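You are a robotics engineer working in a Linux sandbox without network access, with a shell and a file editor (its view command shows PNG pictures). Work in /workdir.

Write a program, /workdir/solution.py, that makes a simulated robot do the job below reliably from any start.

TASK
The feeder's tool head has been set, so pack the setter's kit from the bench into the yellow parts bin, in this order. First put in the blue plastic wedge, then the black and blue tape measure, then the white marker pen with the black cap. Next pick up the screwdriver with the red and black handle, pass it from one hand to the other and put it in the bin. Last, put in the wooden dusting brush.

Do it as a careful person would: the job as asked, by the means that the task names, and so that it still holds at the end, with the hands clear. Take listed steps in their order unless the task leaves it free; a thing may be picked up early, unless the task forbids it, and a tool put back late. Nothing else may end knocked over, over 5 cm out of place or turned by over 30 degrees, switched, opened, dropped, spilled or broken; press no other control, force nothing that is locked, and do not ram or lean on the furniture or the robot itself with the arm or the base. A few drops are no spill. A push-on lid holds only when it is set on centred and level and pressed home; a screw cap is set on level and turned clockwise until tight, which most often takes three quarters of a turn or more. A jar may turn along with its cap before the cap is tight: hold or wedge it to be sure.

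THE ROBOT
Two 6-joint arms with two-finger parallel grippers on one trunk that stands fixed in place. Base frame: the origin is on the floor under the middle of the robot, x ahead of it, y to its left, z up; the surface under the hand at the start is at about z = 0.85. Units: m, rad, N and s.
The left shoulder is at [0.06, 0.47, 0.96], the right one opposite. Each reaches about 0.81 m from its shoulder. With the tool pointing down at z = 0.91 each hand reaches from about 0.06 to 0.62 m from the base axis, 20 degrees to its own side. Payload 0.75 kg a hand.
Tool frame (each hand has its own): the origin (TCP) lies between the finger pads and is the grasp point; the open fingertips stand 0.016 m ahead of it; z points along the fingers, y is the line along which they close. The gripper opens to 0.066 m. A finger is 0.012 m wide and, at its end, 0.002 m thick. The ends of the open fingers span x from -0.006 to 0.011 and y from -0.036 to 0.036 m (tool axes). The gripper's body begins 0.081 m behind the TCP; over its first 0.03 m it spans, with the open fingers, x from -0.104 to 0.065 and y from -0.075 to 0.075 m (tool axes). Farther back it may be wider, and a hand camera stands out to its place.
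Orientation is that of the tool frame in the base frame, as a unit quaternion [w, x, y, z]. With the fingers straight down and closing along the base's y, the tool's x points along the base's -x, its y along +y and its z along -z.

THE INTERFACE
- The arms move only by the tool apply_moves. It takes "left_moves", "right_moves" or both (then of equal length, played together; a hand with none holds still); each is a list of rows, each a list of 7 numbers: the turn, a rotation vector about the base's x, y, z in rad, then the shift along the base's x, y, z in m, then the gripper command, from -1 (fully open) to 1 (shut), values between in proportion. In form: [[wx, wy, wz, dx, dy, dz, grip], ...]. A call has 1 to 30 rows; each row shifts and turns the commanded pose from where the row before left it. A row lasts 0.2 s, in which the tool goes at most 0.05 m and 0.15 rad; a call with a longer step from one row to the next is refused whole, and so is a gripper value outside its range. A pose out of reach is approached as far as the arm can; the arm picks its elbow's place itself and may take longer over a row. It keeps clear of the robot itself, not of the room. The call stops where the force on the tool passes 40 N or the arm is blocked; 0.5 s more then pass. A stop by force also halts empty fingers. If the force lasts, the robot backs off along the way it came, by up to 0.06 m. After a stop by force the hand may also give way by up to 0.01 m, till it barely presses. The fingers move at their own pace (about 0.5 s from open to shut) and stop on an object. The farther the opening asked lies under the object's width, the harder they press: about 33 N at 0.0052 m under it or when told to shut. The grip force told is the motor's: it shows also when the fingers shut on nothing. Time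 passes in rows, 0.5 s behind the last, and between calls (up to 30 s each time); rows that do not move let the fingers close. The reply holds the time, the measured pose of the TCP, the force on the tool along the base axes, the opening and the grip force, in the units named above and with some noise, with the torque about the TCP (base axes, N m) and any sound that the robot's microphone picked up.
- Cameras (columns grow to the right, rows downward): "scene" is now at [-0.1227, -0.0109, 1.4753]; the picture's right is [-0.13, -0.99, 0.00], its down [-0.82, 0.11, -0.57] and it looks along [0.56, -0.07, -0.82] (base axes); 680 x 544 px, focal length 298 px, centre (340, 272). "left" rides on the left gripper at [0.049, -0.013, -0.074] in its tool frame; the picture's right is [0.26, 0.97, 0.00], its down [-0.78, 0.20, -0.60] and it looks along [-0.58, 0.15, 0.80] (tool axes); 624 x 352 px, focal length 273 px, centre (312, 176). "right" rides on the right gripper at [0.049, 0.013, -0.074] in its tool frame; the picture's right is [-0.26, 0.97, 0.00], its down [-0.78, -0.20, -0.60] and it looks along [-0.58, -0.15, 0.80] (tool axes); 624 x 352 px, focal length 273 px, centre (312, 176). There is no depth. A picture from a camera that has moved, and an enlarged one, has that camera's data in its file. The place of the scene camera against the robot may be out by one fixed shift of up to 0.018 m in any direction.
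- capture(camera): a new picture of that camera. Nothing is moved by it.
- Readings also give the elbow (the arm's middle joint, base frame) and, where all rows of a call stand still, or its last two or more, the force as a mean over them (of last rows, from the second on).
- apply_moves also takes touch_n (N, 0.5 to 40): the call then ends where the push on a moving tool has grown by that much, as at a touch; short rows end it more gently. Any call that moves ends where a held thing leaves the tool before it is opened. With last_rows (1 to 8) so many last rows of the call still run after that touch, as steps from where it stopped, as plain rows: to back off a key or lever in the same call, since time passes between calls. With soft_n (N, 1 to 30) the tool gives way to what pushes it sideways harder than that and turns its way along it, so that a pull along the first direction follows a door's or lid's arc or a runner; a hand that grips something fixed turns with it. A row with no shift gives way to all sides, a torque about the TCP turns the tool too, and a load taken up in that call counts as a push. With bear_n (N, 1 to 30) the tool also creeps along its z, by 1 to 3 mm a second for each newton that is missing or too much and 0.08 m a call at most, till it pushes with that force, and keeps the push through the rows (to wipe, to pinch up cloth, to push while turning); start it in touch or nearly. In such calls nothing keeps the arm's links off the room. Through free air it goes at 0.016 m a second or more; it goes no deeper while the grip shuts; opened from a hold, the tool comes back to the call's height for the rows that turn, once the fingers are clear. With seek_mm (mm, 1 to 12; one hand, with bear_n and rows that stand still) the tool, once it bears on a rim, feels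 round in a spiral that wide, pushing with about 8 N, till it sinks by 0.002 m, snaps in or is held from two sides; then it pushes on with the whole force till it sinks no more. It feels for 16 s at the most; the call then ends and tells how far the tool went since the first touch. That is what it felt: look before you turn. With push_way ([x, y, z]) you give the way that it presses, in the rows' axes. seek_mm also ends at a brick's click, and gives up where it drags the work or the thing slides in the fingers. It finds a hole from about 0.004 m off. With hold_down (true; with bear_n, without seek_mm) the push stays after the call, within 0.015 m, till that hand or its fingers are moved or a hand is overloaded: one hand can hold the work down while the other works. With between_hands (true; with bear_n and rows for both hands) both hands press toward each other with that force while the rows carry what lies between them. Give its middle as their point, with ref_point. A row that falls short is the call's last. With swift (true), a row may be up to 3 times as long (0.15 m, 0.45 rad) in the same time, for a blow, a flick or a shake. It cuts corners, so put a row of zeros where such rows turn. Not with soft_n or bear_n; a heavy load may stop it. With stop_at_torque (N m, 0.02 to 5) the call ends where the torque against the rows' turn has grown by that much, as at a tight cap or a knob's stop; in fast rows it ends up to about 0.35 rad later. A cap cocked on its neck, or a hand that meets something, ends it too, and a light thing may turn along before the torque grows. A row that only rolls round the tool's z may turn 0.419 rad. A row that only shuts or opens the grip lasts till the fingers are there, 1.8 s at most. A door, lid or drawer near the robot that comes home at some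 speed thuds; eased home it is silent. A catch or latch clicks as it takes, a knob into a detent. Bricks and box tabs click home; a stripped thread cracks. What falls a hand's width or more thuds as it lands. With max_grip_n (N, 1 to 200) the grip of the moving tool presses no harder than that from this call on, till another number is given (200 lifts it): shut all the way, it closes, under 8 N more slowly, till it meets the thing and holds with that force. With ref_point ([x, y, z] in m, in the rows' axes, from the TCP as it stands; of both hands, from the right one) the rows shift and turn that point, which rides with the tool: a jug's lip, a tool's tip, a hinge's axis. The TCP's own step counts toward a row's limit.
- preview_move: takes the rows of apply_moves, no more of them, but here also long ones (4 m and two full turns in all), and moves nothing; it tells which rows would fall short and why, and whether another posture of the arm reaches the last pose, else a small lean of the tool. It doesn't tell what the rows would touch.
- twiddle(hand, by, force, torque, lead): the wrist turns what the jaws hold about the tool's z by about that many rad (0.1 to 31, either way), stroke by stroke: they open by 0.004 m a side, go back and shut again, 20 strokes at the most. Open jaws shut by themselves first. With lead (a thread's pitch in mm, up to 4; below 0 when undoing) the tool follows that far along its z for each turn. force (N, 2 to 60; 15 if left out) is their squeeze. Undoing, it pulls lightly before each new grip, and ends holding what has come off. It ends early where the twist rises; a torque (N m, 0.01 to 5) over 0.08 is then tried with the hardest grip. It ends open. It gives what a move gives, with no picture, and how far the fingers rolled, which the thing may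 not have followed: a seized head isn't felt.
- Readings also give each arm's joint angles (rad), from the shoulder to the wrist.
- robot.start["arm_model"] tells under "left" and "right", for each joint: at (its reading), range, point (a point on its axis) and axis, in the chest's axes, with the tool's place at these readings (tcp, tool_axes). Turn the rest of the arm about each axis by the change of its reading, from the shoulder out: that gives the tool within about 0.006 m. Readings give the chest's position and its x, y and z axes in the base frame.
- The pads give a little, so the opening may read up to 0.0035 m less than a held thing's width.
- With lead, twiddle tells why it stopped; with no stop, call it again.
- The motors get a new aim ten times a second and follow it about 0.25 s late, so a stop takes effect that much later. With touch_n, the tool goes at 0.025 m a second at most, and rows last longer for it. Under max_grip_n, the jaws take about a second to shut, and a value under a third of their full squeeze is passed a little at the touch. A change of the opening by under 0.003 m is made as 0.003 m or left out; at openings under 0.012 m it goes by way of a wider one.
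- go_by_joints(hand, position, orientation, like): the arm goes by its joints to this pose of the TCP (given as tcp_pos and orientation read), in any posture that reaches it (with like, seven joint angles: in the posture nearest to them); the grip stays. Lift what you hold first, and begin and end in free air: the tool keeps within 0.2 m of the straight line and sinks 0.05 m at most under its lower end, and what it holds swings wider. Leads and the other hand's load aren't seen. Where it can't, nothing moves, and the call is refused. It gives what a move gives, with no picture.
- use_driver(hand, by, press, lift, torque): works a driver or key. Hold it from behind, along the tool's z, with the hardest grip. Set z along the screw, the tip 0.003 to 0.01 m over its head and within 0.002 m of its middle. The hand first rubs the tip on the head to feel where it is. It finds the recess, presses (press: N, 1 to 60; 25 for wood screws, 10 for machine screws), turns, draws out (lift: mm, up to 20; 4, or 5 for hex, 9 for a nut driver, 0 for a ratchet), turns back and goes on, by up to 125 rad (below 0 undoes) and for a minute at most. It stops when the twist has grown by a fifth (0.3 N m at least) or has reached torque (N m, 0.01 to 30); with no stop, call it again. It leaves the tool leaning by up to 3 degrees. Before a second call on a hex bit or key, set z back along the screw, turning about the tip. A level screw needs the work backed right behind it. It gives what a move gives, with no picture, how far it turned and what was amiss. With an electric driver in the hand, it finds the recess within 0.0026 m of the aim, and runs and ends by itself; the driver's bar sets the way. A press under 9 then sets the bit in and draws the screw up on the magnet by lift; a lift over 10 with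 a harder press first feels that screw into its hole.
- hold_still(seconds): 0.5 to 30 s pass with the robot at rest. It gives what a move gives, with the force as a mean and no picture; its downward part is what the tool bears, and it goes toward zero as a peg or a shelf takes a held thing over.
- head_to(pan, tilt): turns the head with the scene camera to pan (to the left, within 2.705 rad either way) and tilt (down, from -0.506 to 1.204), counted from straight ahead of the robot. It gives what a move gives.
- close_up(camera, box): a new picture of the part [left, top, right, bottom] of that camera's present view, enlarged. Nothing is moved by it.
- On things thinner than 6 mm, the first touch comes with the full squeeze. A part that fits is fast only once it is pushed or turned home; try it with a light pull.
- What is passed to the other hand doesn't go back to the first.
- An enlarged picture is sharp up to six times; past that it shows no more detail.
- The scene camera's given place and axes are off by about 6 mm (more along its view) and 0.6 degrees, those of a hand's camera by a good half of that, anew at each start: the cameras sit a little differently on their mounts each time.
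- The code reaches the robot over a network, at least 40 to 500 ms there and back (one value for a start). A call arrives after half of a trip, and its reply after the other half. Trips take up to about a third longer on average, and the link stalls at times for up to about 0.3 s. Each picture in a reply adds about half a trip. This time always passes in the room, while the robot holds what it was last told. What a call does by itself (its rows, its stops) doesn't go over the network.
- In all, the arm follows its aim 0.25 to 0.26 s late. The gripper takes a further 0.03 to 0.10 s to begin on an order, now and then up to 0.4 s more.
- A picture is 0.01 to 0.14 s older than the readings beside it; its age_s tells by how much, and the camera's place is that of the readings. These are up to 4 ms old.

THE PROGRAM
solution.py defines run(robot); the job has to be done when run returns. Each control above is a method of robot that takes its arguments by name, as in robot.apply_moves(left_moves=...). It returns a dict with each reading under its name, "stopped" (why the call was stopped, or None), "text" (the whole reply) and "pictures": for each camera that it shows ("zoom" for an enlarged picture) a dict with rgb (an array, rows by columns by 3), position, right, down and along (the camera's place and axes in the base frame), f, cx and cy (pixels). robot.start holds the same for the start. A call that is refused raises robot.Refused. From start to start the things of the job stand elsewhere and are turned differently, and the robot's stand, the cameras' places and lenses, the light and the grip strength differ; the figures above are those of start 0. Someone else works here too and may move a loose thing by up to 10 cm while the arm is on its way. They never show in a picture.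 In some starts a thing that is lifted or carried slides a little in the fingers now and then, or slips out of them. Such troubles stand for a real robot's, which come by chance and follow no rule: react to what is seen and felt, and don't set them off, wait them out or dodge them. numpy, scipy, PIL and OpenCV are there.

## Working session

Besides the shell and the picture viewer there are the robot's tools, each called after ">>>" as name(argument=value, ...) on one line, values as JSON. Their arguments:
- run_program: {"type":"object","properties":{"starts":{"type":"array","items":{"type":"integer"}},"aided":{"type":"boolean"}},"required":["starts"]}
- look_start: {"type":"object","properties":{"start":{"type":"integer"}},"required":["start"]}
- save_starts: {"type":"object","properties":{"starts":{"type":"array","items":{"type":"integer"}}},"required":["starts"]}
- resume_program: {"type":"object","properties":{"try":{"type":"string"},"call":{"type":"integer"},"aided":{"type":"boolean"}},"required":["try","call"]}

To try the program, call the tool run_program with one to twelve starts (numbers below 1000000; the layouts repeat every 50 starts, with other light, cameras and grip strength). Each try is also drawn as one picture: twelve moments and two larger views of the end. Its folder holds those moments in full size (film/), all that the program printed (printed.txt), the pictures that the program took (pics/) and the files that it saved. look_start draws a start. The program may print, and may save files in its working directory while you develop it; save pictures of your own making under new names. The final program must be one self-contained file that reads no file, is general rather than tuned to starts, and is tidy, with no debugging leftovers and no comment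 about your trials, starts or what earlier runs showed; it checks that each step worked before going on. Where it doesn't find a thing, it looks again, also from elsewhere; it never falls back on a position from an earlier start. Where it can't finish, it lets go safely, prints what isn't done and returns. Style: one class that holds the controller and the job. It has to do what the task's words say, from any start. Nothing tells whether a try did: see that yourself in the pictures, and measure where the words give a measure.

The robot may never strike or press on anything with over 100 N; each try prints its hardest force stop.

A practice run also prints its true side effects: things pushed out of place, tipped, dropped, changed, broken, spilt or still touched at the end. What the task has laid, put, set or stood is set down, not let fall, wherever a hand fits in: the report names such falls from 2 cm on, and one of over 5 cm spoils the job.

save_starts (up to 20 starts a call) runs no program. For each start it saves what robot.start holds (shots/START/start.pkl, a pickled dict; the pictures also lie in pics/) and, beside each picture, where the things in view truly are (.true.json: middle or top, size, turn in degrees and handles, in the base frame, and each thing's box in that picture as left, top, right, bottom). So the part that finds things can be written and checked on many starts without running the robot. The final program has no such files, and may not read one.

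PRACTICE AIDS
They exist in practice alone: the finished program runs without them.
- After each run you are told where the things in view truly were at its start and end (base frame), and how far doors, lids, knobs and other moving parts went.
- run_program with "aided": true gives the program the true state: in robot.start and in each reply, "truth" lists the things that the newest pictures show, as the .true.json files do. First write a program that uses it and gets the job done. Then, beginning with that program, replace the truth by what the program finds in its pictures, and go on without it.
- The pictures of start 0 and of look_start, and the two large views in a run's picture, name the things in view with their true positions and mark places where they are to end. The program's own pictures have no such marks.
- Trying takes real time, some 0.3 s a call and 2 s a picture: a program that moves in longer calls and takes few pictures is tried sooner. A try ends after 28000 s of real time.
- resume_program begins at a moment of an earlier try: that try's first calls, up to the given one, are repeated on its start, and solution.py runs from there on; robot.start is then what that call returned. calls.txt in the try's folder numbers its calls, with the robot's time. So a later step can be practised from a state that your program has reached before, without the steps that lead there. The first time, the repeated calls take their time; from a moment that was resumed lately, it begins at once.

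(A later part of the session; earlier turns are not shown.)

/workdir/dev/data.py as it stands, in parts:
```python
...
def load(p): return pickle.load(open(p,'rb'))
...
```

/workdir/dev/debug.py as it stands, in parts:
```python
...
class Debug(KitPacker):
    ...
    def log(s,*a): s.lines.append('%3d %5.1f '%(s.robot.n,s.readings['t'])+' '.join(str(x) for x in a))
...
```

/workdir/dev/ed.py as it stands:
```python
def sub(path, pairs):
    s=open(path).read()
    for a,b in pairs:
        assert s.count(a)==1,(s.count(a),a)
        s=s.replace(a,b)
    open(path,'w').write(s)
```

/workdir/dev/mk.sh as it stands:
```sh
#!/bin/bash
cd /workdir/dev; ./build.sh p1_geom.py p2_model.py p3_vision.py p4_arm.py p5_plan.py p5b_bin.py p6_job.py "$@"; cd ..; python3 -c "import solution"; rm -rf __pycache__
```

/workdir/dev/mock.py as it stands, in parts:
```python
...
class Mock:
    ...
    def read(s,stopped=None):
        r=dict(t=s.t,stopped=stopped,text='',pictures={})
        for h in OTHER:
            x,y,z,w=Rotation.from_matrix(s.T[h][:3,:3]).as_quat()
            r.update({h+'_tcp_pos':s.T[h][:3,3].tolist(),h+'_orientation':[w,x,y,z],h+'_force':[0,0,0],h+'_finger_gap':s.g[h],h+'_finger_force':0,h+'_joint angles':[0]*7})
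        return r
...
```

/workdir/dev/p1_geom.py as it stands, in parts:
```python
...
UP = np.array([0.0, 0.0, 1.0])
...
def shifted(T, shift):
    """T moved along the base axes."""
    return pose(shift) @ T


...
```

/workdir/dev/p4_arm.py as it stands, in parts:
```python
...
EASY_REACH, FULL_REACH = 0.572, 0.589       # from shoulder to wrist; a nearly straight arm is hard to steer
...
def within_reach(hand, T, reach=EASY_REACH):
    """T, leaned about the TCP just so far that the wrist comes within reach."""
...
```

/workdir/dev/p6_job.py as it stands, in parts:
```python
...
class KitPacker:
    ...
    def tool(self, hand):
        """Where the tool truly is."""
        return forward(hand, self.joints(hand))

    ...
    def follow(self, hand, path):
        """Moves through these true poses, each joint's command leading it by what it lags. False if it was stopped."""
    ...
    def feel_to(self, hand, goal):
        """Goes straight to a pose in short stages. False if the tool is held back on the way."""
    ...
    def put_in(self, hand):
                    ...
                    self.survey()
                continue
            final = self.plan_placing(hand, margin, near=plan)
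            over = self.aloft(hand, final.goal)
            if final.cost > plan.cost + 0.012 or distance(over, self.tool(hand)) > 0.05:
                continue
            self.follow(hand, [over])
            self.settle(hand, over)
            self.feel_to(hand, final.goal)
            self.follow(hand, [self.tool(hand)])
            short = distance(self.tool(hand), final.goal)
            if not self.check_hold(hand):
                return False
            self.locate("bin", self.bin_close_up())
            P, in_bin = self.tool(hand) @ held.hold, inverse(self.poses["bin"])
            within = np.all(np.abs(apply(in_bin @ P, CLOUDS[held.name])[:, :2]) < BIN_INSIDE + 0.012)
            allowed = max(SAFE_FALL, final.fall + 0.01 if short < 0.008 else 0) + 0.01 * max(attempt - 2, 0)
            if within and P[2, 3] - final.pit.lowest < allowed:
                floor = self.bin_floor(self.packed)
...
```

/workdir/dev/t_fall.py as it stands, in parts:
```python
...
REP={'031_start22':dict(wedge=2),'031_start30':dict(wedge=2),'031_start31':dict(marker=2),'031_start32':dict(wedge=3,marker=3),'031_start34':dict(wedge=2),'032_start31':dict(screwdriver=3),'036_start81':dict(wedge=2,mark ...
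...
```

```bash
cd /workdir; awk '$1>=515 && $1<=567' runs/044_start182/log.txt | grep -v "view " | cut -c1-135 | awk '!/stage/ || ($1>=528 && $1<=536) || $1>=560'; cd dev; grep "view" ../runs/044_start182/log.txt | awk '$1>=520 && $1<=540'
```

```text
516 726.7 grip left 0 -> 31.3 29.0
516 726.7 offer q0.76 [-4  0 -5] [-1.   2.1  0.1]
520 736.3 hold screwdriver q [0.46, 0.44] moved [0 0 0] [0. 0. 0.] gap 31.0 ERR [-4 -1 -3] yaw 0 slope -0/52
520 736.3 PLAN place left c108 fall 56 [10 43] [ 50.8  44.  -35.8] z 971 tilt 52.6
520 736.3 PLAN hold left screwdriver c113 fall 57 at -52
523 747.3 hold screwdriver q [0.65, 0.62] moved [1 1 0] [ 0.6 -0.3  3.2] gap 31.0 ERR [ 2  1 -3] yaw 1 slope -51/126
524 747.3   fuse bin q0.80 sh1.00  err [0 0] -0.0
524 747.3 PLAN place left c104 fall 55 [11 43] [ 49.7  43.1 -36.4] z 969 tilt 52.3
528 751.5       stage z 1115 [ 1  1 -5] [0.5 0.4 0.1] F [-24.6, 15.6, -5.3] lag -16 d 572
529 752.3       stage z 1101 [ 4  1 -6] [ 0.5  0.  -0.2] F [-20.9, 13.7, -5.4] lag -13 d 572
530 753.1       stage z 1086 [ 1  1 -2] [ 0.6 -0.7 -0.2] F [13.9, -8.3, 2.9] lag -18 d 573
531 753.9       stage z 1072 [ 3  2 -1] [ 0.5 -0.5 -0. ] F [-23.0, 16.7, -4.3] lag -12 d 573
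532 754.6       stage z 1057 [2 1 1] [ 0.4 -1.  -0. ] F [-11.6, 8.8, 0.4] lag -10 d 574
533 755.4       stage z 1042 [ 2  1 -1] [ 0.5 -0.4  0.1] F [-24.4, 18.5, -5.7] lag -12 d 576
534 756.2       stage z 1028 [2 1 1] [ 0.2 -0.4 -0. ] F [-24.0, 18.3, -2.1] lag -10 d 578
535 757.0       stage z 1013 [ 2  0 15] [-0.6 -2.  -0.1] F [-20.1, 14.4, 1.5] lag 4 d 580
535 757.0 ease left [ 2  0 59] [-5.7 -6.5  2.1] F [-20.1, 14.4, 1.5]
537 757.8 hold screwdriver q [0.61, 0.8] moved [0 0 0] [ 0.3 -2.6  1.2] gap 31.0 ERR [ 2  0 -2] yaw -1 slope -50/123
538 757.8   fuse bin q0.93 sh0.95 REJECT err [43 21] -14.0
538 757.8   fuse bin q0.93 sh0.95  err [-2  0] -0.6
538 757.8   discover bin True
541 760.9 hold screwdriver q [0.84] moved [0 0 0] [ 0.1 -0.   0.1] gap 30.7 ERR [ 2  0 -3] yaw 1 slope -50/127
541 760.9 PLAN place left c85 fall 49 [ 8 42] [ 46.6  38.5 -27.1] z 960 tilt 45.3
541 760.9 PLAN hold left screwdriver c92 fall 51 at -33
542 763.5 reset left lag -39 moved [ 0 -2 -9] 
544 764.8 hold screwdriver q [0.79] moved [0 0 0] [-0.  -0.3  0. ] gap 30.7 ERR [ 1  0 -3] yaw 2 slope -57/120
545 764.8   fuse bin q0.97 sh1.00  err [-2  0] -0.5
545 764.8 PLAN place left c86 fall 49 [ 8 40] [ 47.9  38.8 -27.2] z 961 tilt 45.9
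560 778.1       stage z 990 [-1 -1 -4] [ 0.3  0.1 -0.1] F [-26.2, 23.3, -6.9] lag -15 d 583
561 778.9       stage z 976 [-1 -1 -2] [ 0.3 -0.1  0.1] F [-26.0, 23.0, -5.3] lag -12 d 586
562 779.7       stage z 971 [-1 -1 -2] [ 0.2 -0.1  0. ] F [-21.3, 19.3, -3.4] lag -13 d 587
563 780.5       stage z 966 [-1 -1 -3] [ 0.2  0.1 -0.1] F [-27.2, 24.5, -5.0] lag -13 d 588
564 781.3       stage z 961 [-1  0 -4] [ 0.2  0.2 -0.2] F [-27.2, 23.8, -4.9] lag -14 d 589
564 781.3 ease left [-1  0 -4] [ 0.2  0.2 -0.2] F [-27.2, 23.8, -4.9]
566 782.1 hold screwdriver q [0.66, 0.71] moved [ 3  0 -1] [  0.2 -10.9   0.1] gap 29.8 ERR [ 1  1 -2] yaw -3 slope -37/110
567 782.1   fuse bin q0.96 sh0.69  err [-2  0] -0.5
567 782.1 RELEASE screwdriver lowest 1 middle 48 balance 69
520 736.3 view 107 left
523 747.3 view 108 left
524 747.3 view 109 scene
537 757.8 view 110 left
538 757.8 view 111 scene
```

```bash
cd /workdir; grep -v "fuse\|view \|discover" runs/044_start170/log.txt | sed -n '/offer/,/INSPECT screw/p' | grep -v "stage z 1\|stage z 9[89]" | cut -c1-140 | tail -12; echo; grep -B7 -A3 "LOST" runs/044_start159/log.txt | grep -v "view\|fuse" | cut -c1-140;  echo; grep -B7 -A1 "stop:" runs/044_start182/log.txt | grep -v "view\|fuse\|stage" | cut -c1-140
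```

```text
309 563.8       stage z 966 [ 0  0 -3] [ 0.6  0.1 -0.2] F [-21.9, 25.0, -7.0] lag -12 d 582
310 565.1       stage z 951 [ 0 -1 -3] [ 0.2  0.3 -0.1] F [-21.8, 25.0, -6.5] lag -12 d 585
311 566.1       stage z 946 [-1  1  0] [ 0.7 -0.1 -0.6] F [-13.3, 15.9, -5.1] lag -15 d 586
312 567.1       stage z 942 [-1  0  0] [ 0.2 -0.3 -0.6] F [-19.3, 20.5, -0.7] lag -4 d 587
313 568.1       stage z 937 [-1 -1  4] [-0.2 -0.4 -0.6] F [-22.7, 25.4, -2.9] lag -6 d 588
313 568.1 ease left [-1 -1  4] [-0.2 -0.4 -0.6] F [-22.7, 25.4, -2.9]
315 569.2 hold screwdriver q [0.58, 0.58] moved [-1  0  0] [-0.1  0.8  0.1] gap 28.4 ERR [-4 -4  8] yaw 2 slope -31/60
316 569.2 RELEASE screwdriver lowest -2 middle 36 balance 55
317 571.9 grip left 0 -> 29.0 5.2
318 573.6 grip left 38 -> 39.1 0.0
323 580.2 reset left lag -32 moved [-1  0 -6] 
331 606.8 INSPECT screwdriver True wed[-1  2  1] tap[-3  3  2] mar[-2  3  4] scr[ 0 -2 -3] | fell 42 tilt 121

 77 158.2       stage z 879 [ 0 -1 -3] [-0.1  0.2 -0.1] F [8.9, 16.8, 2.6] lag -20 d 568
 78 159.2       stage z 875 [ 0  0 -1] [-0.1 -0.   0.2] F [-14.0, -24.5, 1.6] lag -12 d 567
 79 160.0       stage z 870 [0 0 0] [-0.1  0.1 -0.1] F [2.8, 5.8, 5.4] lag -5 d 566
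 79 160.0 ease right [0 0 0] [-0.1  0.1 -0.1] F [2.8, 5.8, 5.4]
 81 163.0 grip right 0 -> 37.0 32.6
 82 163.0    stop: stopped in row 3 (right hand): the held thing left the tool; the commanded pose is now the
 83 166.0 reset right lag 0 moved [ 0 -1 -4] 
 83 166.0 LOST right
 84 168.1 SURVEY wedge

 72 138.9 ease right [ 0  0 -2] [ 0.   0.  -0.1] F [2.0, 2.7, 5.8]
 74 141.4 grip right 0 -> 37.2 28.8
 75 141.4    stop: stopped in row 3 (right hand): the held thing left the tool; the commanded pose is now the
 76 143.3    stop: stopped (right hand): the held thing left the tool; the commanded pose is now the measured
 77 144.8 reset right lag 0 moved [ 0  0 -4] 
--
324 478.5 ease right [-1  0  0] [-0.1  0.  -0. ] F [-10.4, -17.4, 2.2]
326 481.0 grip right 0 -> 15.8 28.9
328 482.2 hold marker q [0.69, 0.59] moved [0 0 0] [-0.  -2.6  0. ] gap 15.5 ERR [ 3  0 -4] yaw 1 slope 2/2
328 482.2 PLAN place right c43 fall 35 [ -2 -33] [147.1  34.6 -36.9] z 933 tilt 40.2
328 482.2 PLAN hold left marker c78 fall 44 at -44
328 482.2 PLAN hold right marker c55 fall 36 at -45
329 482.2    stop: stopped in row 5 (right hand): the held thing left the tool; the commanded pose is now the
330 488.8 reset right lag 0 moved [ 0  1 -3] 
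```

```bash
cd /workdir; awk '$1>=47 && $1<=90' runs/044_start159/log.txt | grep "PLAN\|fuse wedge\|RELEASE" | cut -c1-120; echo; awk '$1>=48 && $1<=82' runs/044_start182/log.txt | grep "PLAN\|fuse wedge"| cut -c1-120; awk '$1>=310 && $1<=336' runs/044_start182/log.txt | grep "PLAN gr\|fuse marker"| cut -c1-120;  grep -c "left the tool" runs/0[234]*/log.txt | grep -v ":0" | tr '\n' ' '; python3 - <<'E'
import pickle
for r,a,b in (('044_start159',70,90),('044_start182',65,82),('044_start182',318,334)):
    V=pickle.load(open('/workdir/runs/%s/log.pkl'%r,'rb'))
    for v in V:
        if a<=v['n']<=b: t=v['truth']['wedge' if a<300 else 'marker']; print(r,v['n'],t['centre'],t['yaw'],t.get('tilt'))
E
```

```text
 51 104.9 RELEASE wedge lowest -1 middle 7 balance 7
 56 111.2 PLAN grasp left wedge c86 True at 46
 56 111.2 PLAN grasp right wedge c65 True at 20
 60 123.8   fuse wedge q0.89 sh0.59  err [6 3] 0.7
 70 149.4   fuse wedge q1.00 sh0.78  err [1 2] 0.4
 72 152.8   fuse wedge q1.00 sh0.71  err [1 1] 0.3
 86 174.1   fuse wedge q1.00 sh1.00  err [2 2] 0.4
 87 174.1 PLAN grasp left wedge c83 True at 46
 87 174.1 PLAN grasp right wedge c62 True at 20

 48  94.1 PLAN grasp right wedge c83 True at 39
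 48  94.1 PLAN grasp left wedge c106 True at 56
 53 108.5   fuse wedge q1.00 sh0.46  err [-1  1] -1.3
 56 118.7   fuse wedge q1.00 sh1.00  err [-2  1] -0.4
 59 127.3   fuse wedge q1.00 sh0.48  err [-4  0] -0.5
 63 130.9   fuse wedge q1.00 sh1.00  err [-3  0] -0.3
 65 132.6   fuse wedge q1.00 sh1.00  err [-4 -1] -0.3
 80 150.9   fuse wedge q1.00 sh0.98  err [-3 -1] -0.7
 81 150.9   fuse wedge q1.00 sh1.00  err [-2 -1] -0.6
 81 150.9 PLAN grasp right wedge c78 True at 41
 81 150.9 PLAN grasp left wedge c113 True at 54
310 457.9 PLAN grasp right marker c54 True at -45
310 457.9 PLAN grasp left marker c76 True at -44
315 470.5   fuse marker q0.79 sh1.00  err [-4  0] -0.5
317 472.2   fuse marker q0.76 sh0.99  err [-4  1] 0.5
334 495.0   fuse marker q0.71 sh1.00  err [-4  0] 0.2
334 495.0 PLAN grasp right marker c50 True at -45
334 495.0 PLAN grasp left marker c79 True at -41
runs/021_start5/log.txt:1 runs/025_start5/log.txt:3 runs/026_start9/log.txt:1 runs/027_start3/log.txt:2 runs/027_start5/log.txt:3 runs/027_start55/log.txt:2 runs/028_start3/log.txt:1 runs/028_start5/log.txt:1 runs/029_start23/log.txt:2 runs/029_start26/log.txt:2 runs/044_start159/log.txt:1 runs/044_start182/log.txt:3 044_start159 70 [0.377, 0.105, 0.861] 66.0 0
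044_start159 72 [0.377, 0.105, 0.861] 66.0 0
044_start159 86 [0.374, 0.111, 0.861] 62.0 0
044_start159 87 [0.374, 0.111, 0.861] 62.0 0
044_start159 90 [0.374, 0.111, 0.861] 62.0 0
044_start182 65 [0.422, -0.047, 0.861] 139.0 0
044_start182 80 [0.416, -0.039, 0.861] 133.0 0
044_start182 81 [0.416, -0.039, 0.861] 133.0 0
044_start182 328 [0.424, -0.043, 0.918] -20.0 2
044_start182 333 [0.344, -0.009, 0.859] -16.0 18
044_start182 334 [0.344, -0.009, 0.859] -16.0 18
```

```bash
cd /workdir; for r in 026_start9 027_start3 027_start5 028_start3 029_start23 029_start26; do grep -B6 "left the tool" runs/$r/log.txt | grep "grip .* 0 ->\|left the\|PLAN place" | cut -c1-62 | sed "s/^/$r /"; done; python3 - <<'E'
import pickle
C=pickle.load(open('/workdir/runs/044_start159/calls.pkl','rb'))
for k,kw,o,_ in C[78:83]: print(k,{a:(len(b) if isinstance(b,list) else b) for a,b in kw.items()},o['t'],o['right_tcp_pos'],o['right_finger_gap'],o['right_finger_force'])
print(C[81][2]['text'][:300])
E
```

```text
026_start9  59 116.8 grip right 0 -> 60.5 31.6
026_start9  60 116.8    stop: stopped in row 3 (right hand): the held thi
027_start3  75 189.6 grip right 0 -> 60.1 9.3
027_start3  76 190.9 grip right 0 -> 59.4 31.3
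027_start3  77 190.9    stop: stopped in row 3 (right hand): the held thi
027_start3  78 193.3    stop: stopped (right hand): the held thing left t
027_start5  67 129.3    stop: stopped in row 3 (right hand): the held thi
027_start5  96 170.5 grip right 0 -> 57.1 7.4
027_start5  97 170.5    stop: stopped in row 3 (right hand): the held thi
027_start5 129 217.8 PLAN place right c60 fall 27 [-20  32] [156.4  42.8 
027_start5 136 224.5    stop: stopped in row 1 (right hand): the held thi
028_start3  75 180.7 grip right 0 -> 63.0 32.5
028_start3  77 181.9 PLAN place right c52 fall 31 [-17 -61] [20.3 44.5 19
028_start3  78 181.9    stop: stopped in row 10 (right hand): the held th
029_start23 315 565.5 PLAN place left c46 fall 37 [ -7 -38] [-106.    37.1
029_start23 317 565.5    stop: stopped in row 1 (left hand): the held thin
029_start23 339 602.4 grip left 0 -> 35.2 20.9
029_start23 341 603.5 PLAN place left c28 fall 26 [  1 -48] [-41.3  13.7 -
029_start23 342 603.5    stop: stopped in row 2 (left hand): the held thin
029_start26 287 556.3 grip left 0 -> 35.1 33.2
029_start26 288 556.3    stop: stopped in row 3 (left hand): the held thin
029_start26 289 558.5    stop: stopped (left hand): the held thing left th
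apply_moves {'right_moves': 1} 160.0 [0.3806, 0.1224, 0.8718] 0.066 0.1
apply_moves {'right_moves': 3, 'max_grip_n': 200} 161.7 [0.3801, 0.1217, 0.8692] 0.037 32.9
apply_moves {'right_moves': 3, 'max_grip_n': 200} 163.0 [0.3801, 0.1217, 0.8692] 0.037 32.6
apply_moves {'right_moves': 3} 165.1 [0.3823, 0.1208, 0.9368] 0.0 25.6
go_by_joints {'hand': 'right', 'position': 3, 'orientation': 4, 'like': 7} 166.0 [0.3819, 0.1203, 0.9323] 0.0 25.9
t: 165.1
left_tcp_pos: [0.2388, 0.459, 1.1591]
left_orientation: [-0.02, -0.01, 0.999, -0.033]
left_force: [-0.2, -1.0, 0.0]
left_torque: [-0.05, 0.01, -0.03]
left_finger_gap: 0.0569
left_finger_force: 0.1
left_joint angles: [-0.01, -0.508, 0.0, 1.712, 0.07, 1.974, 0.035]
left_elbow: [-0.034, 0.4689
```

```bash
cd /workdir/dev; cat > reports.py <<'E'
REP.update({'038_start164':dict(marker=3,screwdriver=5),'044_start164':dict(wedge=2,marker=3),'044_start174':dict(wedge=2),'044_start177':dict(wedge=2),'044_start182':dict(wedge=3),'044_start170':dict(marker=3,screwdriver=3),'044_start159':dict(wedge=3)})
E
python3 t_fall.py 044 | cut -c1-130; python3 - <<'E'
import pickle,numpy as np
from p6_job import *
for r in ('164','174','177','182','159','163','170'):
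    V=pickle.load(open('/workdir/runs/044_start%s/log.pkl'%r,'rb')); L=open('/workdir/runs/044_start%s/log.txt'%r).read().splitlines()
    i=[k for k,l in enumerate(L) if 'INSPECT wedge' in l][0]; n=int([l for l in L[:i] if 'RELEASE' in l][-1].split()[0])
    print(r,[(v['n'],v['truth']['wedge']['centre'][2],v['truth']['wedge'].get('tilt')) for v in V if n-1<=v['n']<=n+12][:3],[l[10:100] for l in L[:i] if ' hold wedge' in l][-1])
E
```

```text
4/164 brush       low   0 mid 27 bal 27 fell   5 REP - | short 2 lag [-1, 1] [-20.6, -1.6]
4/163 brush       low  20 mid 28 bal 28 fell  13 REP - | short 6 lag [-7, -2] [0.2, 5.7]
4/170 brush       low  18 mid 28 bal 28 fell   4 REP - | short 4 lag [-7, 3] [-4., -3.8]
4/159 brush       low   3 mid 37 bal 37 fell  16 REP - | short 6 lag [-7, -2] [25.6, -29.9]
4/174 brush       low  15 mid 37 bal 37 fell   8 REP - | short 5 lag [-4, -4] [-14., 10.6]
4/177 brush       low  24 mid 39 bal 39 fell  18 REP - | short 24 lag [-10, 1] [1.1, 17.2]
4/182 brush       low  14 mid 40 bal 40 fell  12 REP - | short 5 lag [-9, -4] [-19.9, 25.7]
4/161 brush       low   1 mid 44 bal 44 fell  14 REP - | short 7 lag [-7, 6] [-35.1, 11.]
4/164 marker      low  -6 mid 32 bal 32 fell  33 REP 3 | short 7 lag [-4, -2] [-33.6, 10.1]
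4/170 marker      low  -9 mid 32 bal 32 fell  34 REP 3 | short 3 lag [2, -7] [33.1, 1.6]
4/182 marker      low  -6 mid 36 bal 36 fell  24 REP - | short 9 lag [-3, 1] [34.7, -28.1]
4/161 screwdriver low  -3 mid 27 bal 42 fell  10 REP - | short 1 lag [-9, -9] [24.8, 9.5]
4/170 screwdriver low  -2 mid 36 bal 55 fell  42 REP 3 | short 4 lag [-4, -6] [26.8, -33.5]
4/174 screwdriver low -14 mid 40 bal 63 fell  32 REP - | short 2 lag [-8, -8] [36.4, 43.6]
4/163 screwdriver low -10 mid 41 bal 64 fell  41 REP - | short 4 lag [-10, -6] [34.5, 39.7]
4/177 screwdriver low  -6 mid 41 bal 63 fell  20 REP - | short 4 lag [-8, -7] [34.3, -50.]
4/159 screwdriver low  -3 mid 42 bal 63 fell  33 REP - | short 6 lag [-7, -4] [32.3, -38.8]
4/164 screwdriver low   5 mid 44 bal 62 fell  30 REP - | short 4 lag [-11, -15] [30.2, 27.3]
4/182 screwdriver low   1 mid 48 bal 69 fell  29 REP - | short -4 lag [-13, -14] [38.8, -27.2]
4/182 tape        low   3 mid 26 bal 26 fell   7 REP - | short -6 lag [-17, -16] [12.8, -0.1]
4/164 wedge       low   6 mid 30 bal 34 fell  -4 REP 2 | short 4 lag [-1, -4] [-11.9, 0.1]
4/170 wedge       low  -1 mid 30 bal 35 fell  22 REP - | short 5 lag [-7, -2] [-16.6, 0.3]
4/177 wedge       low  23 mid 32 bal 32 fell  -4 REP 2 | short -3 lag [-9, -10] [0.7, 0.6]
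4/159 wedge       low   9 mid 34 bal 38 fell  -4 REP 3 | short 1 lag [-5, -7] [-10., -5.2]
4/174 wedge       low   1 mid 34 bal 38 fell  -4 REP 2 | short 3 lag [-10, 1] [-12.1, 32.3]
4/161 wedge       low  -2 mid 38 bal 46 fell  31 REP - | short 6 lag [-5, -3] [-24.9, -5.6]
4/182 wedge       low  -5 mid 45 bal 56 fell -14 REP 3 | short 3 lag [-6, 2] [-32.8, 0.4]
164 [(96, 0.861, 0), (97, 0.861, 0), (106, 0.865, 0)] hold wedge q [0.99] moved [0 0 0] [ 0.1  0.9 -0.2] gap 37.0 ERR [  64 -390  -29] yaw -23 s
174 [(101, 0.861, 0), (102, 0.861, 0), (111, 0.865, 0)] hold wedge q [0.44, 0.45] moved [0 0 0] [0. 0. 0.] gap 37.0 ERR [-419  -18  -49] yaw 47 sl
177 [(92, 0.861, 0), (93, 0.861, 0), (101, 0.865, 0)] hold wedge q [0.99] moved [0 0 0] [-0.  0. -0.] gap 37.0 ERR [ 371   79 -131] yaw 72 slope
182 [(124, 0.861, 0), (125, 0.861, 0), (135, 0.875, 8)] hold wedge q [0.72, 0.71] moved [-4  0  0] [-0.2 -1.7 -0.3] gap 36.9 ERR [-142 -267 -179] 
159 [(156, 0.861, 0), (157, 0.861, 0), (166, 0.865, 0)] hold wedge q [0.99] moved [0 0 0] [ 0.  -0.3  0. ] gap 37.0 ERR [ 90 367 -95] yaw -43 slop
163 [(100, 0.861, 0), (101, 0.861, 0), (109, 0.865, 0)] hold wedge q [0.99] moved [1 0 0] [0.  3.3 0. ] gap 37.2 ERR [142 353 -64] yaw -62 slope 1
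170 [(128, 0.887, 18), (129, 0.887, 18), (139, 0.865, 0)] hold wedge q [0.81] moved [0 0 0] [ 0.   1.2 -0.1] gap 37.1 ERR [3 0 1] yaw 1 slope 19/18
```

```bash
cd /workdir/dev; python3 - <<'E'
import pickle,numpy as np,glob,re
from p6_job import *
for d in sorted(glob.glob('/workdir/runs/044_*')):
    C=pickle.load(open(d+'/calls.pkl','rb')); L=open(d+'/log.txt').read().splitlines(); V=pickle.load(open(d+'/log.pkl','rb'))
    for i,l in enumerate(L):
        if 'INSPECT' not in l: continue
        rel=[x for x in L[:i] if 'RELEASE' in x][-1].split(); e=[x for x in L[:i] if ' ease ' in x][-1].split(); n=int(e[0]); h=e[3]
        if int(rel[7])<30 or rel[3] in('brush','tape'): continue
        z=[C[k][2][h+'_tcp_pos'][2] for k in range(n-3,n+6) if C[k][0]=='apply_moves']
        v=[v for v in V if v['n']==n+2][0]; t=v['truth'].get(rel[3]); P=v['tools'][h]@v['after']
        print(d[-3:],rel[3][:6],'low',rel[5],'mid',rel[7],'dz',np.round(np.diff(z)*1000,1),'true-est z %d'%((t['centre'][2]-P[2,3])*1000) if rel[3]!='wedge' else '', 'slope %d tilt %s'%(np.degrees(np.arcsin(P[2,0])),t.get('tilt')))
E
```

```text
159 wedge low 9 mid 34 dz [-4.6 -3.1  0.1 -0.1  0.  28.5]  slope 12 tilt 0
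159 screwd low -3 mid 42 dz [-2.7 -2.5 -0.3  0.1  0.1 25.6] true-est z 4 slope -35 tilt 65
161 wedge low -2 mid 38 dz [-0.7 -3.  -5.  -0.7  0.3 26.3]  slope 27 tilt 26
163 screwd low -10 mid 41 dz [-3.  -1.5 -0.2 -0.7 -2.7 26.8] true-est z 5 slope -39 tilt 59
164 wedge low 6 mid 30 dz [-7.5 -0.8  5.1  0.5 -0.1 31.9]  slope 13 tilt 0
164 marker low -6 mid 32 dz [-1.2 -3.9 -5.7 -0.1  0.3 24.6] true-est z 3 slope 38 tilt 36
164 screwd low 5 mid 44 dz [-2.1  0.   3.1 -0.5  0.2 25.2] true-est z -1 slope -31 tilt 76
170 wedge low -1 mid 30 dz [-3.6 -0.3 -2.3 -0.1 -1.3 29.4]  slope 18 tilt 18
170 marker low -9 mid 32 dz [-4.4 -4.3 -0.3  1.4  0.6 27. ] true-est z 3 slope -41 tilt 36
170 screwd low -2 mid 36 dz [-5.6 -0.7  6.   0.   0.2 26.8] true-est z 7 slope -31 tilt 60
174 wedge low 1 mid 34 dz [-2.  -1.8  1.3  0.  -2.3 27.9]  slope 14 tilt 0
174 screwd low -14 mid 40 dz [-5.5 -5.  -3.5 -0.3 -0.4 22.5] true-est z 8 slope -41 tilt 44
177 wedge low 23 mid 32 dz [-6.6 -6.2  0.8  0.1  0.  28.6]  slope 0 tilt 0
177 screwd low -6 mid 41 dz [-3.6 -3.2 -0.5 -0.3  0.8 20. ] true-est z 1 slope -38 tilt 130
182 wedge low -5 mid 45 dz [-1.2 -6.2  3.9 -0.5  4.9 24.6]  slope 39 tilt 0
182 marker low -6 mid 36 dz [-0.6 -3.  -0.2  0.3  0.2 23.7] true-est z 5 slope -43 tilt 60
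182 screwd low 1 mid 48 dz [-5.3 -5.8 -0.3 -0.4 -1.4 25. ] true-est z -1 slope -37 tilt 110
```

```bash
cd /workdir/dev; python3 - <<'E'
from ed import sub
sub('p6_job.py',[
('''            self.feel_to(hand, final.goal)
            self.follow(hand, [self.tool(hand)])
''','''            if not self.feel_to(hand, final.goal):
                self.follow(hand, [within_reach(hand, shifted(self.tool(hand), -0.002 * UP), FULL_REACH)])
'''),
])
E
./mk.sh debug.py
```

```text
(no output)
```

>>> run_program(starts=[171,172,173,175,176,178,179,180,181,183], aided=true)

```text
start 171: the program ran to its end; ended at 539 s after 312 calls; force stops 0; side effects: none; picture: runs/045_start171/film.png
truly, at the start (base frame, m): pile wedge middle [0.53, 0.325, 0.861], turned 146.0 degrees; parts bin middle [0.427, 0.036, 0.912], turned -171.0 degrees; tape measure middle [0.323, -0.274, 0.883], turned 33.0 degrees; marker pen middle [0.382, 0.353, 0.859], turned 81.0 degrees; cross screwdriver middle [0.564, -0.181, 0.865], turned 173.0 degrees; dusting brush middle [0.612, 0.183, 0.873], turned 9.0 degrees
truly, at the end (base frame, m): pile wedge middle [0.431, 0.077, 0.865], turned 99.0 degrees; parts bin middle [0.428, 0.036, 0.912], turned -171.0 degrees; tape measure middle [0.459, -0.029, 0.887], turned -82.0 degrees; marker pen middle [0.438, 0.015, 0.866], turned 44.0 degrees; cross screwdriver middle [0.435, 0.037, 0.879], turned -84.0 degrees; dusting brush middle [0.393, 0.055, 0.887], turned 103.0 degrees
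packed 5 pick 5 lost 0 setdown 0 stop: 0 cpu 63

start 172: the program ran to its end; ended at 474 s after 317 calls; force stops 0; side effects: none; picture: runs/045_start172/film.png
truly, at the start (base frame, m): pile wedge middle [0.551, 0.147, 0.861], turned -149.0 degrees; parts bin middle [0.38, 0.027, 0.912], turned 7.0 degrees; tape measure middle [0.375, -0.325, 0.883], turned -93.0 degrees; marker pen middle [0.49, 0.309, 0.859], turned -74.0 degrees; cross screwdriver middle [0.555, -0.336, 0.865], turned 97.0 degrees; dusting brush middle [0.6, 0.29, 0.873], turned -78.0 degrees
truly, at the end (base frame, m): pile wedge middle [0.383, 0.069, 0.865], turned -123.0 degrees; parts bin middle [0.381, 0.027, 0.912], turned 7.0 degrees; tape measure middle [0.361, -0.056, 0.887], turned 7.0 degrees; marker pen middle [0.382, 0.097, 0.871], turned 154.0 degrees; cross screwdriver middle [0.41, 0.027, 0.875], turned -59.0 degrees; dusting brush middle [0.396, -0.01, 0.895], turned -48.0 degrees
packed 5 pick 6 lost 0 setdown 0 stop: 0 cpu 74

start 173: the program ran to its end; ended at 673 s after 456 calls; force stops 2, the hardest at 40 N; side effects: none; picture: runs/045_start173/film.png
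truly, at the start (base frame, m): pile wedge middle [0.522, 0.34, 0.861], turned -106.0 degrees; parts bin middle [0.527, 0.068, 0.912], turned -88.0 degrees; tape measure middle [0.475, -0.081, 0.883], turned 83.0 degrees; marker pen middle [0.407, 0.372, 0.859], turned 128.0 degrees; cross screwdriver middle [0.55, -0.25, 0.865], turned -90.0 degrees; dusting brush middle [0.62, 0.363, 0.873], turned 69.0 degrees
truly, at the end (base frame, m): pile wedge middle [0.494, 0.074, 0.865], turned -177.0 degrees; parts bin middle [0.528, 0.066, 0.912], turned -87.0 degrees; tape measure middle [0.573, 0.091, 0.873], turned 74.0 degrees; marker pen middle [0.519, 0.062, 0.871], turned 76.0 degrees; cross screwdriver middle [0.532, 0.067, 0.881], turned 143.0 degrees; dusting brush middle [0.496, 0.044, 0.902], turned -156.0 degrees
packed 5 pick 12 lost 0 setdown 2 stop: 4 cpu 83

start 175: the program ran to its end; ended at 562 s after 345 calls; force stops 0; side effects: none; picture: runs/045_start175/film.png
truly, at the start (base frame, m): pile wedge middle [0.413, 0.182, 0.861], turned 34.0 degrees; parts bin middle [0.494, -0.048, 0.912], turned 177.0 degrees; tape measure middle [0.279, -0.194, 0.883], turned -119.0 degrees; marker pen middle [0.398, 0.374, 0.859], turned 40.0 degrees; cross screwdriver middle [0.436, -0.308, 0.865], turned -93.0 degrees; dusting brush middle [0.544, 0.303, 0.873], turned 80.0 degrees; pile ticket middle [0.53, -0.45, 0.85], its own corners [[0.495, -0.385, 0.85], [0.489, -0.511, 0.85], [0.565, -0.515, 0.85], [0.571, -0.389, 0.851]], 100% lying open; pile ticket middle [0.53, -0.3, 0.85], its own corners [[0.49, -0.238, 0.85], [0.494, -0.365, 0.85], [0.57, -0.362, 0.851], [0.566, -0.235, 0.85]], 100% lying open; ticket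 pad middle [0.55, -0.62, 0.855], turned -86.0 degrees
truly, at the end (base frame, m): pile wedge middle [0.492, -0.021, 0.865], turned 38.0 degrees; parts bin middle [0.492, -0.044, 0.912], turned 177.0 degrees; tape measure middle [0.518, -0.113, 0.887], turned 81.0 degrees; marker pen middle [0.487, 0.026, 0.862], turned -150.0 degrees; cross screwdriver middle [0.486, -0.038, 0.879], turned -125.0 degrees; dusting brush middle [0.484, -0.075, 0.9], turned 71.0 degrees; pile ticket middle [0.53, -0.45, 0.85], its own corners [[0.495, -0.385, 0.85], [0.489, -0.511, 0.85], [0.565, -0.515, 0.85], [0.571, -0.389, 0.851]], 100% lying open; pile ticket middle [0.53, -0.3, 0.85], its own corners [[0.49, -0.238, 0.85], [0.494, -0.365, 0.85], [0.57, -0.362, 0.851], [0.566, -0.235, 0.85]], 100% lying open; ticket pad middle [0.55, -0.62, 0.855], turned -86.0 degrees; wiping cloth middle [0.567, 0.548, 0.851], its own corners [[0.461, 0.668, 0.851], [0.464, 0.431, 0.851], [0.665, 0.431, 0.851], [0.662, 0.668, 0.851]], 100% lying open
packed 5 pick 7 lost 0 setdown 1 stop: 0 cpu 70

start 176: the program ran to its end; ended at 602 s after 334 calls; force stops 0; side effects: none; picture: runs/045_start176/film.png
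truly, at the start (base frame, m): pile wedge middle [0.415, 0.367, 0.861], turned -134.0 degrees; parts bin middle [0.355, 0.067, 0.912], turned 30.0 degrees; tape measure middle [0.399, -0.31, 0.883], turned 7.0 degrees; marker pen middle [0.313, 0.24, 0.859], turned 6.0 degrees; cross screwdriver middle [0.486, -0.364, 0.865], turned 92.0 degrees; dusting brush middle [0.607, 0.16, 0.873], turned 101.0 degrees
truly, at the end (base frame, m): pile wedge middle [0.355, 0.092, 0.865], turned -60.0 degrees; parts bin middle [0.355, 0.067, 0.912], turned 30.0 degrees; tape measure middle [0.413, 0.019, 0.887], turned 31.0 degrees; marker pen middle [0.312, 0.117, 0.867], turned -111.0 degrees; cross screwdriver middle [0.333, 0.051, 0.873], turned -88.0 degrees; dusting brush middle [0.353, 0.019, 0.9], turned 102.0 degrees
packed 5 pick 7 lost 0 setdown 0 stop: 0 cpu 67

start 178: the program ran to its end; ended at 490 s after 309 calls; force stops 0; side effects: none; picture: runs/045_start178/film.png
truly, at the start (base frame, m): pile wedge middle [0.502, 0.44, 0.861], turned -4.0 degrees; parts bin middle [0.399, 0.082, 0.912], turned -88.0 degrees; tape measure middle [0.365, -0.319, 0.883], turned 92.0 degrees; marker pen middle [0.406, 0.245, 0.859], turned 80.0 degrees; cross screwdriver middle [0.493, -0.192, 0.865], turned 99.0 degrees; dusting brush middle [0.676, 0.241, 0.873], turned -11.0 degrees; pile ticket middle [0.58, -0.4, 0.85], its own corners [[0.545, -0.335, 0.85], [0.539, -0.461, 0.85], [0.615, -0.465, 0.85], [0.621, -0.339, 0.851]], 100% lying open; ticket pad middle [0.6, -0.57, 0.855], turned -86.0 degrees
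truly, at the end (base frame, m): pile wedge middle [0.432, 0.099, 0.865], turned -177.0 degrees; parts bin middle [0.396, 0.08, 0.912], turned -88.0 degrees; tape measure middle [0.324, 0.072, 0.87], turned -65.0 degrees; marker pen middle [0.462, 0.07, 0.87], turned -126.0 degrees; cross screwdriver middle [0.391, 0.06, 0.874], turned -157.0 degrees; dusting brush middle [0.409, 0.102, 0.898], turned 32.0 degrees
packed 5 pick 6 lost 0 setdown 0 stop: 0 cpu 60

start 179: the program ran to its end; ended at 466 s after 304 calls; force stops 0; side effects: none; picture: runs/045_start179/film.png
truly, at the start (base frame, m): pile wedge middle [0.438, 0.274, 0.861], turned 9.0 degrees; parts bin middle [0.402, 0.083, 0.912], turned 48.0 degrees; tape measure middle [0.335, -0.228, 0.883], turned 170.0 degrees; marker pen middle [0.435, 0.44, 0.859], turned 101.0 degrees; cross screwdriver middle [0.465, -0.281, 0.865], turned 85.0 degrees; dusting brush middle [0.553, 0.381, 0.873], turned 11.0 degrees; pile ticket middle [0.58, -0.4, 0.85], its own corners [[0.545, -0.335, 0.85], [0.539, -0.461, 0.85], [0.615, -0.465, 0.85], [0.621, -0.339, 0.851]], 100% lying open; ticket pad middle [0.6, -0.57, 0.855], turned -86.0 degrees
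truly, at the end (base frame, m): pile wedge middle [0.379, 0.09, 0.865], turned -43.0 degrees; parts bin middle [0.403, 0.082, 0.912], turned 48.0 degrees; tape measure middle [0.472, 0.049, 0.887], turned -140.0 degrees; marker pen middle [0.357, 0.135, 0.867], turned -164.0 degrees; cross screwdriver middle [0.388, 0.068, 0.878], turned -65.0 degrees; dusting brush middle [0.415, 0.08, 0.897], turned 91.0 degrees
packed 5 pick 5 lost 0 setdown 0 stop: 0 cpu 62

start 180: the program ran to its end; ended at 488 s after 319 calls; force stops 0; side effects: none; picture: runs/045_start180/film.png
truly, at the start (base frame, m): pile wedge middle [0.423, 0.275, 0.861], turned 7.0 degrees; parts bin middle [0.458, 0.086, 0.912], turned -155.0 degrees; tape measure middle [0.46, -0.1, 0.883], turned -16.0 degrees; marker pen middle [0.362, 0.399, 0.859], turned 78.0 degrees; cross screwdriver middle [0.498, -0.304, 0.865], turned 59.0 degrees; dusting brush middle [0.718, 0.446, 0.873], turned 9.0 degrees
truly, at the end (base frame, m): pile wedge middle [0.443, 0.111, 0.865], turned 118.0 degrees; parts bin middle [0.459, 0.085, 0.912], turned -154.0 degrees; tape measure middle [0.479, 0.04, 0.889], turned -152.0 degrees; marker pen middle [0.464, 0.078, 0.87], turned 48.0 degrees; cross screwdriver middle [0.429, 0.074, 0.879], turned -86.0 degrees; dusting brush middle [0.463, 0.12, 0.901], turned 78.0 degrees
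truly, parts that move: spray bottle trigger turns from 0 (shut) to 20 (open) degrees: -0 at the start, -0 to -0 on the way, -0 at the end
packed 5 pick 6 lost 0 setdown 0 stop: 0 cpu 66

start 181: the program ran to its end; ended at 618 s after 380 calls; force stops 0; side effects: none; picture: runs/045_start181/film.png
truly, at the start (base frame, m): pile wedge middle [0.471, 0.193, 0.861], turned -179.0 degrees; parts bin middle [0.527, -0.006, 0.912], turned -66.0 degrees; tape measure middle [0.319, -0.18, 0.883], turned -63.0 degrees; marker pen middle [0.326, 0.31, 0.859], turned 95.0 degrees; cross screwdriver middle [0.511, -0.241, 0.865], turned -85.0 degrees; dusting brush middle [0.55, 0.321, 0.873], turned 35.0 degrees
truly, at the end (base frame, m): pile wedge middle [0.549, 0.008, 0.865], turned 158.0 degrees; parts bin middle [0.524, -0.002, 0.912], turned -67.0 degrees; tape measure middle [0.473, -0.055, 0.887], turned -64.0 degrees; marker pen middle [0.619, 0.039, 0.864], turned 113.0 degrees; cross screwdriver middle [0.497, -0.008, 0.864], turned 161.0 degrees; dusting brush middle [0.549, 0.03, 0.893], turned -149.0 degrees
packed 5 pick 7 lost 0 setdown 2 stop: 0 cpu 73

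start 183: the program ran to its end; ended at 469 s after 310 calls; force stops 0; side effects: none; picture: runs/045_start183/film.png
truly, at the start (base frame, m): pile wedge middle [0.431, 0.29, 0.861], turned 1.0 degrees; parts bin middle [0.337, 0.02, 0.912], turned -37.0 degrees; tape measure middle [0.468, -0.196, 0.883], turned -43.0 degrees; marker pen middle [0.331, 0.406, 0.859], turned 60.0 degrees; cross screwdriver middle [0.391, -0.422, 0.865], turned -116.0 degrees; dusting brush middle [0.542, 0.288, 0.873], turned -89.0 degrees
truly, at the end (base frame, m): pile wedge middle [0.349, 0.046, 0.865], turned -128.0 degrees; parts bin middle [0.337, 0.021, 0.912], turned -37.0 degrees; tape measure middle [0.269, -0.024, 0.887], turned -34.0 degrees; marker pen middle [0.387, 0.071, 0.87], turned -69.0 degrees; cross screwdriver middle [0.362, 0.005, 0.873], turned -104.0 degrees; dusting brush middle [0.337, 0.04, 0.893], turned 81.0 degrees; pile ticket middle [0.53, -0.45, 0.85], its own corners [[0.495, -0.385, 0.85], [0.489, -0.512, 0.85], [0.565, -0.516, 0.85], [0.571, -0.389, 0.851]], 100% lying open; wiping cloth middle [0.567, 0.548, 0.851], its own corners [[0.461, 0.668, 0.851], [0.464, 0.431, 0.851], [0.665, 0.431, 0.851], [0.662, 0.668, 0.851]], 100% lying open
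packed 5 pick 5 lost 0 setdown 0 stop: 0 cpu 59
```

```bash
cd /workdir/dev; cat mk.sh; ./mk.sh; cd ..; wc solution.py; awk 'length>120' solution.py | wc -l; grep -n -i "debug\|truth\|open(\|pickle\|start 0\|trial" solution.py | head -20; python -c "import ast;ast.parse(open('solution.py').read())"; ls
```

```text
#!/bin/bash
cd /workdir/dev; ./build.sh p1_geom.py p2_model.py p3_vision.py p4_arm.py p5_plan.py p5b_bin.py p6_job.py "$@"; cd ..; python3 -c "import solution"; rm -rf __pycache__
 1717 10864 91725 solution.py
0
622:    def costs_of(trials):
623:        return cost(*(low + trials * (high - low)).T)
625:    trials = rng.random((30 * count, len(low)))
626:    trials = trials[np.argsort(costs_of(trials))[:count]]
627:    costs, each = costs_of(trials), np.arange(count)
629:        near = cKDTree(trials).query(trials, k=25)[1]
630:        leader, one, other = (trials[near[each, k]] for k in (costs[near].argmin(1), *rng.integers(0, 25, (2, count))))
631:        step = rng.uniform(0.3, 0.9, (count, 1)) * (leader - trials + one - other) + rng.normal(0, 0.004, trials.shape)
632:        children = np.clip(trials + step * (rng.random(trials.shape) < 0.8), 0, 1)
634:        trials, costs = np.where((new_costs < costs)[:, None], children, trials), np.minimum(new_costs, costs)
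635:    return low + trials[costs.argmin()] * (high - low), float(costs.min())
dev
pics
runs
shots
solution.py
start0
tmp
```

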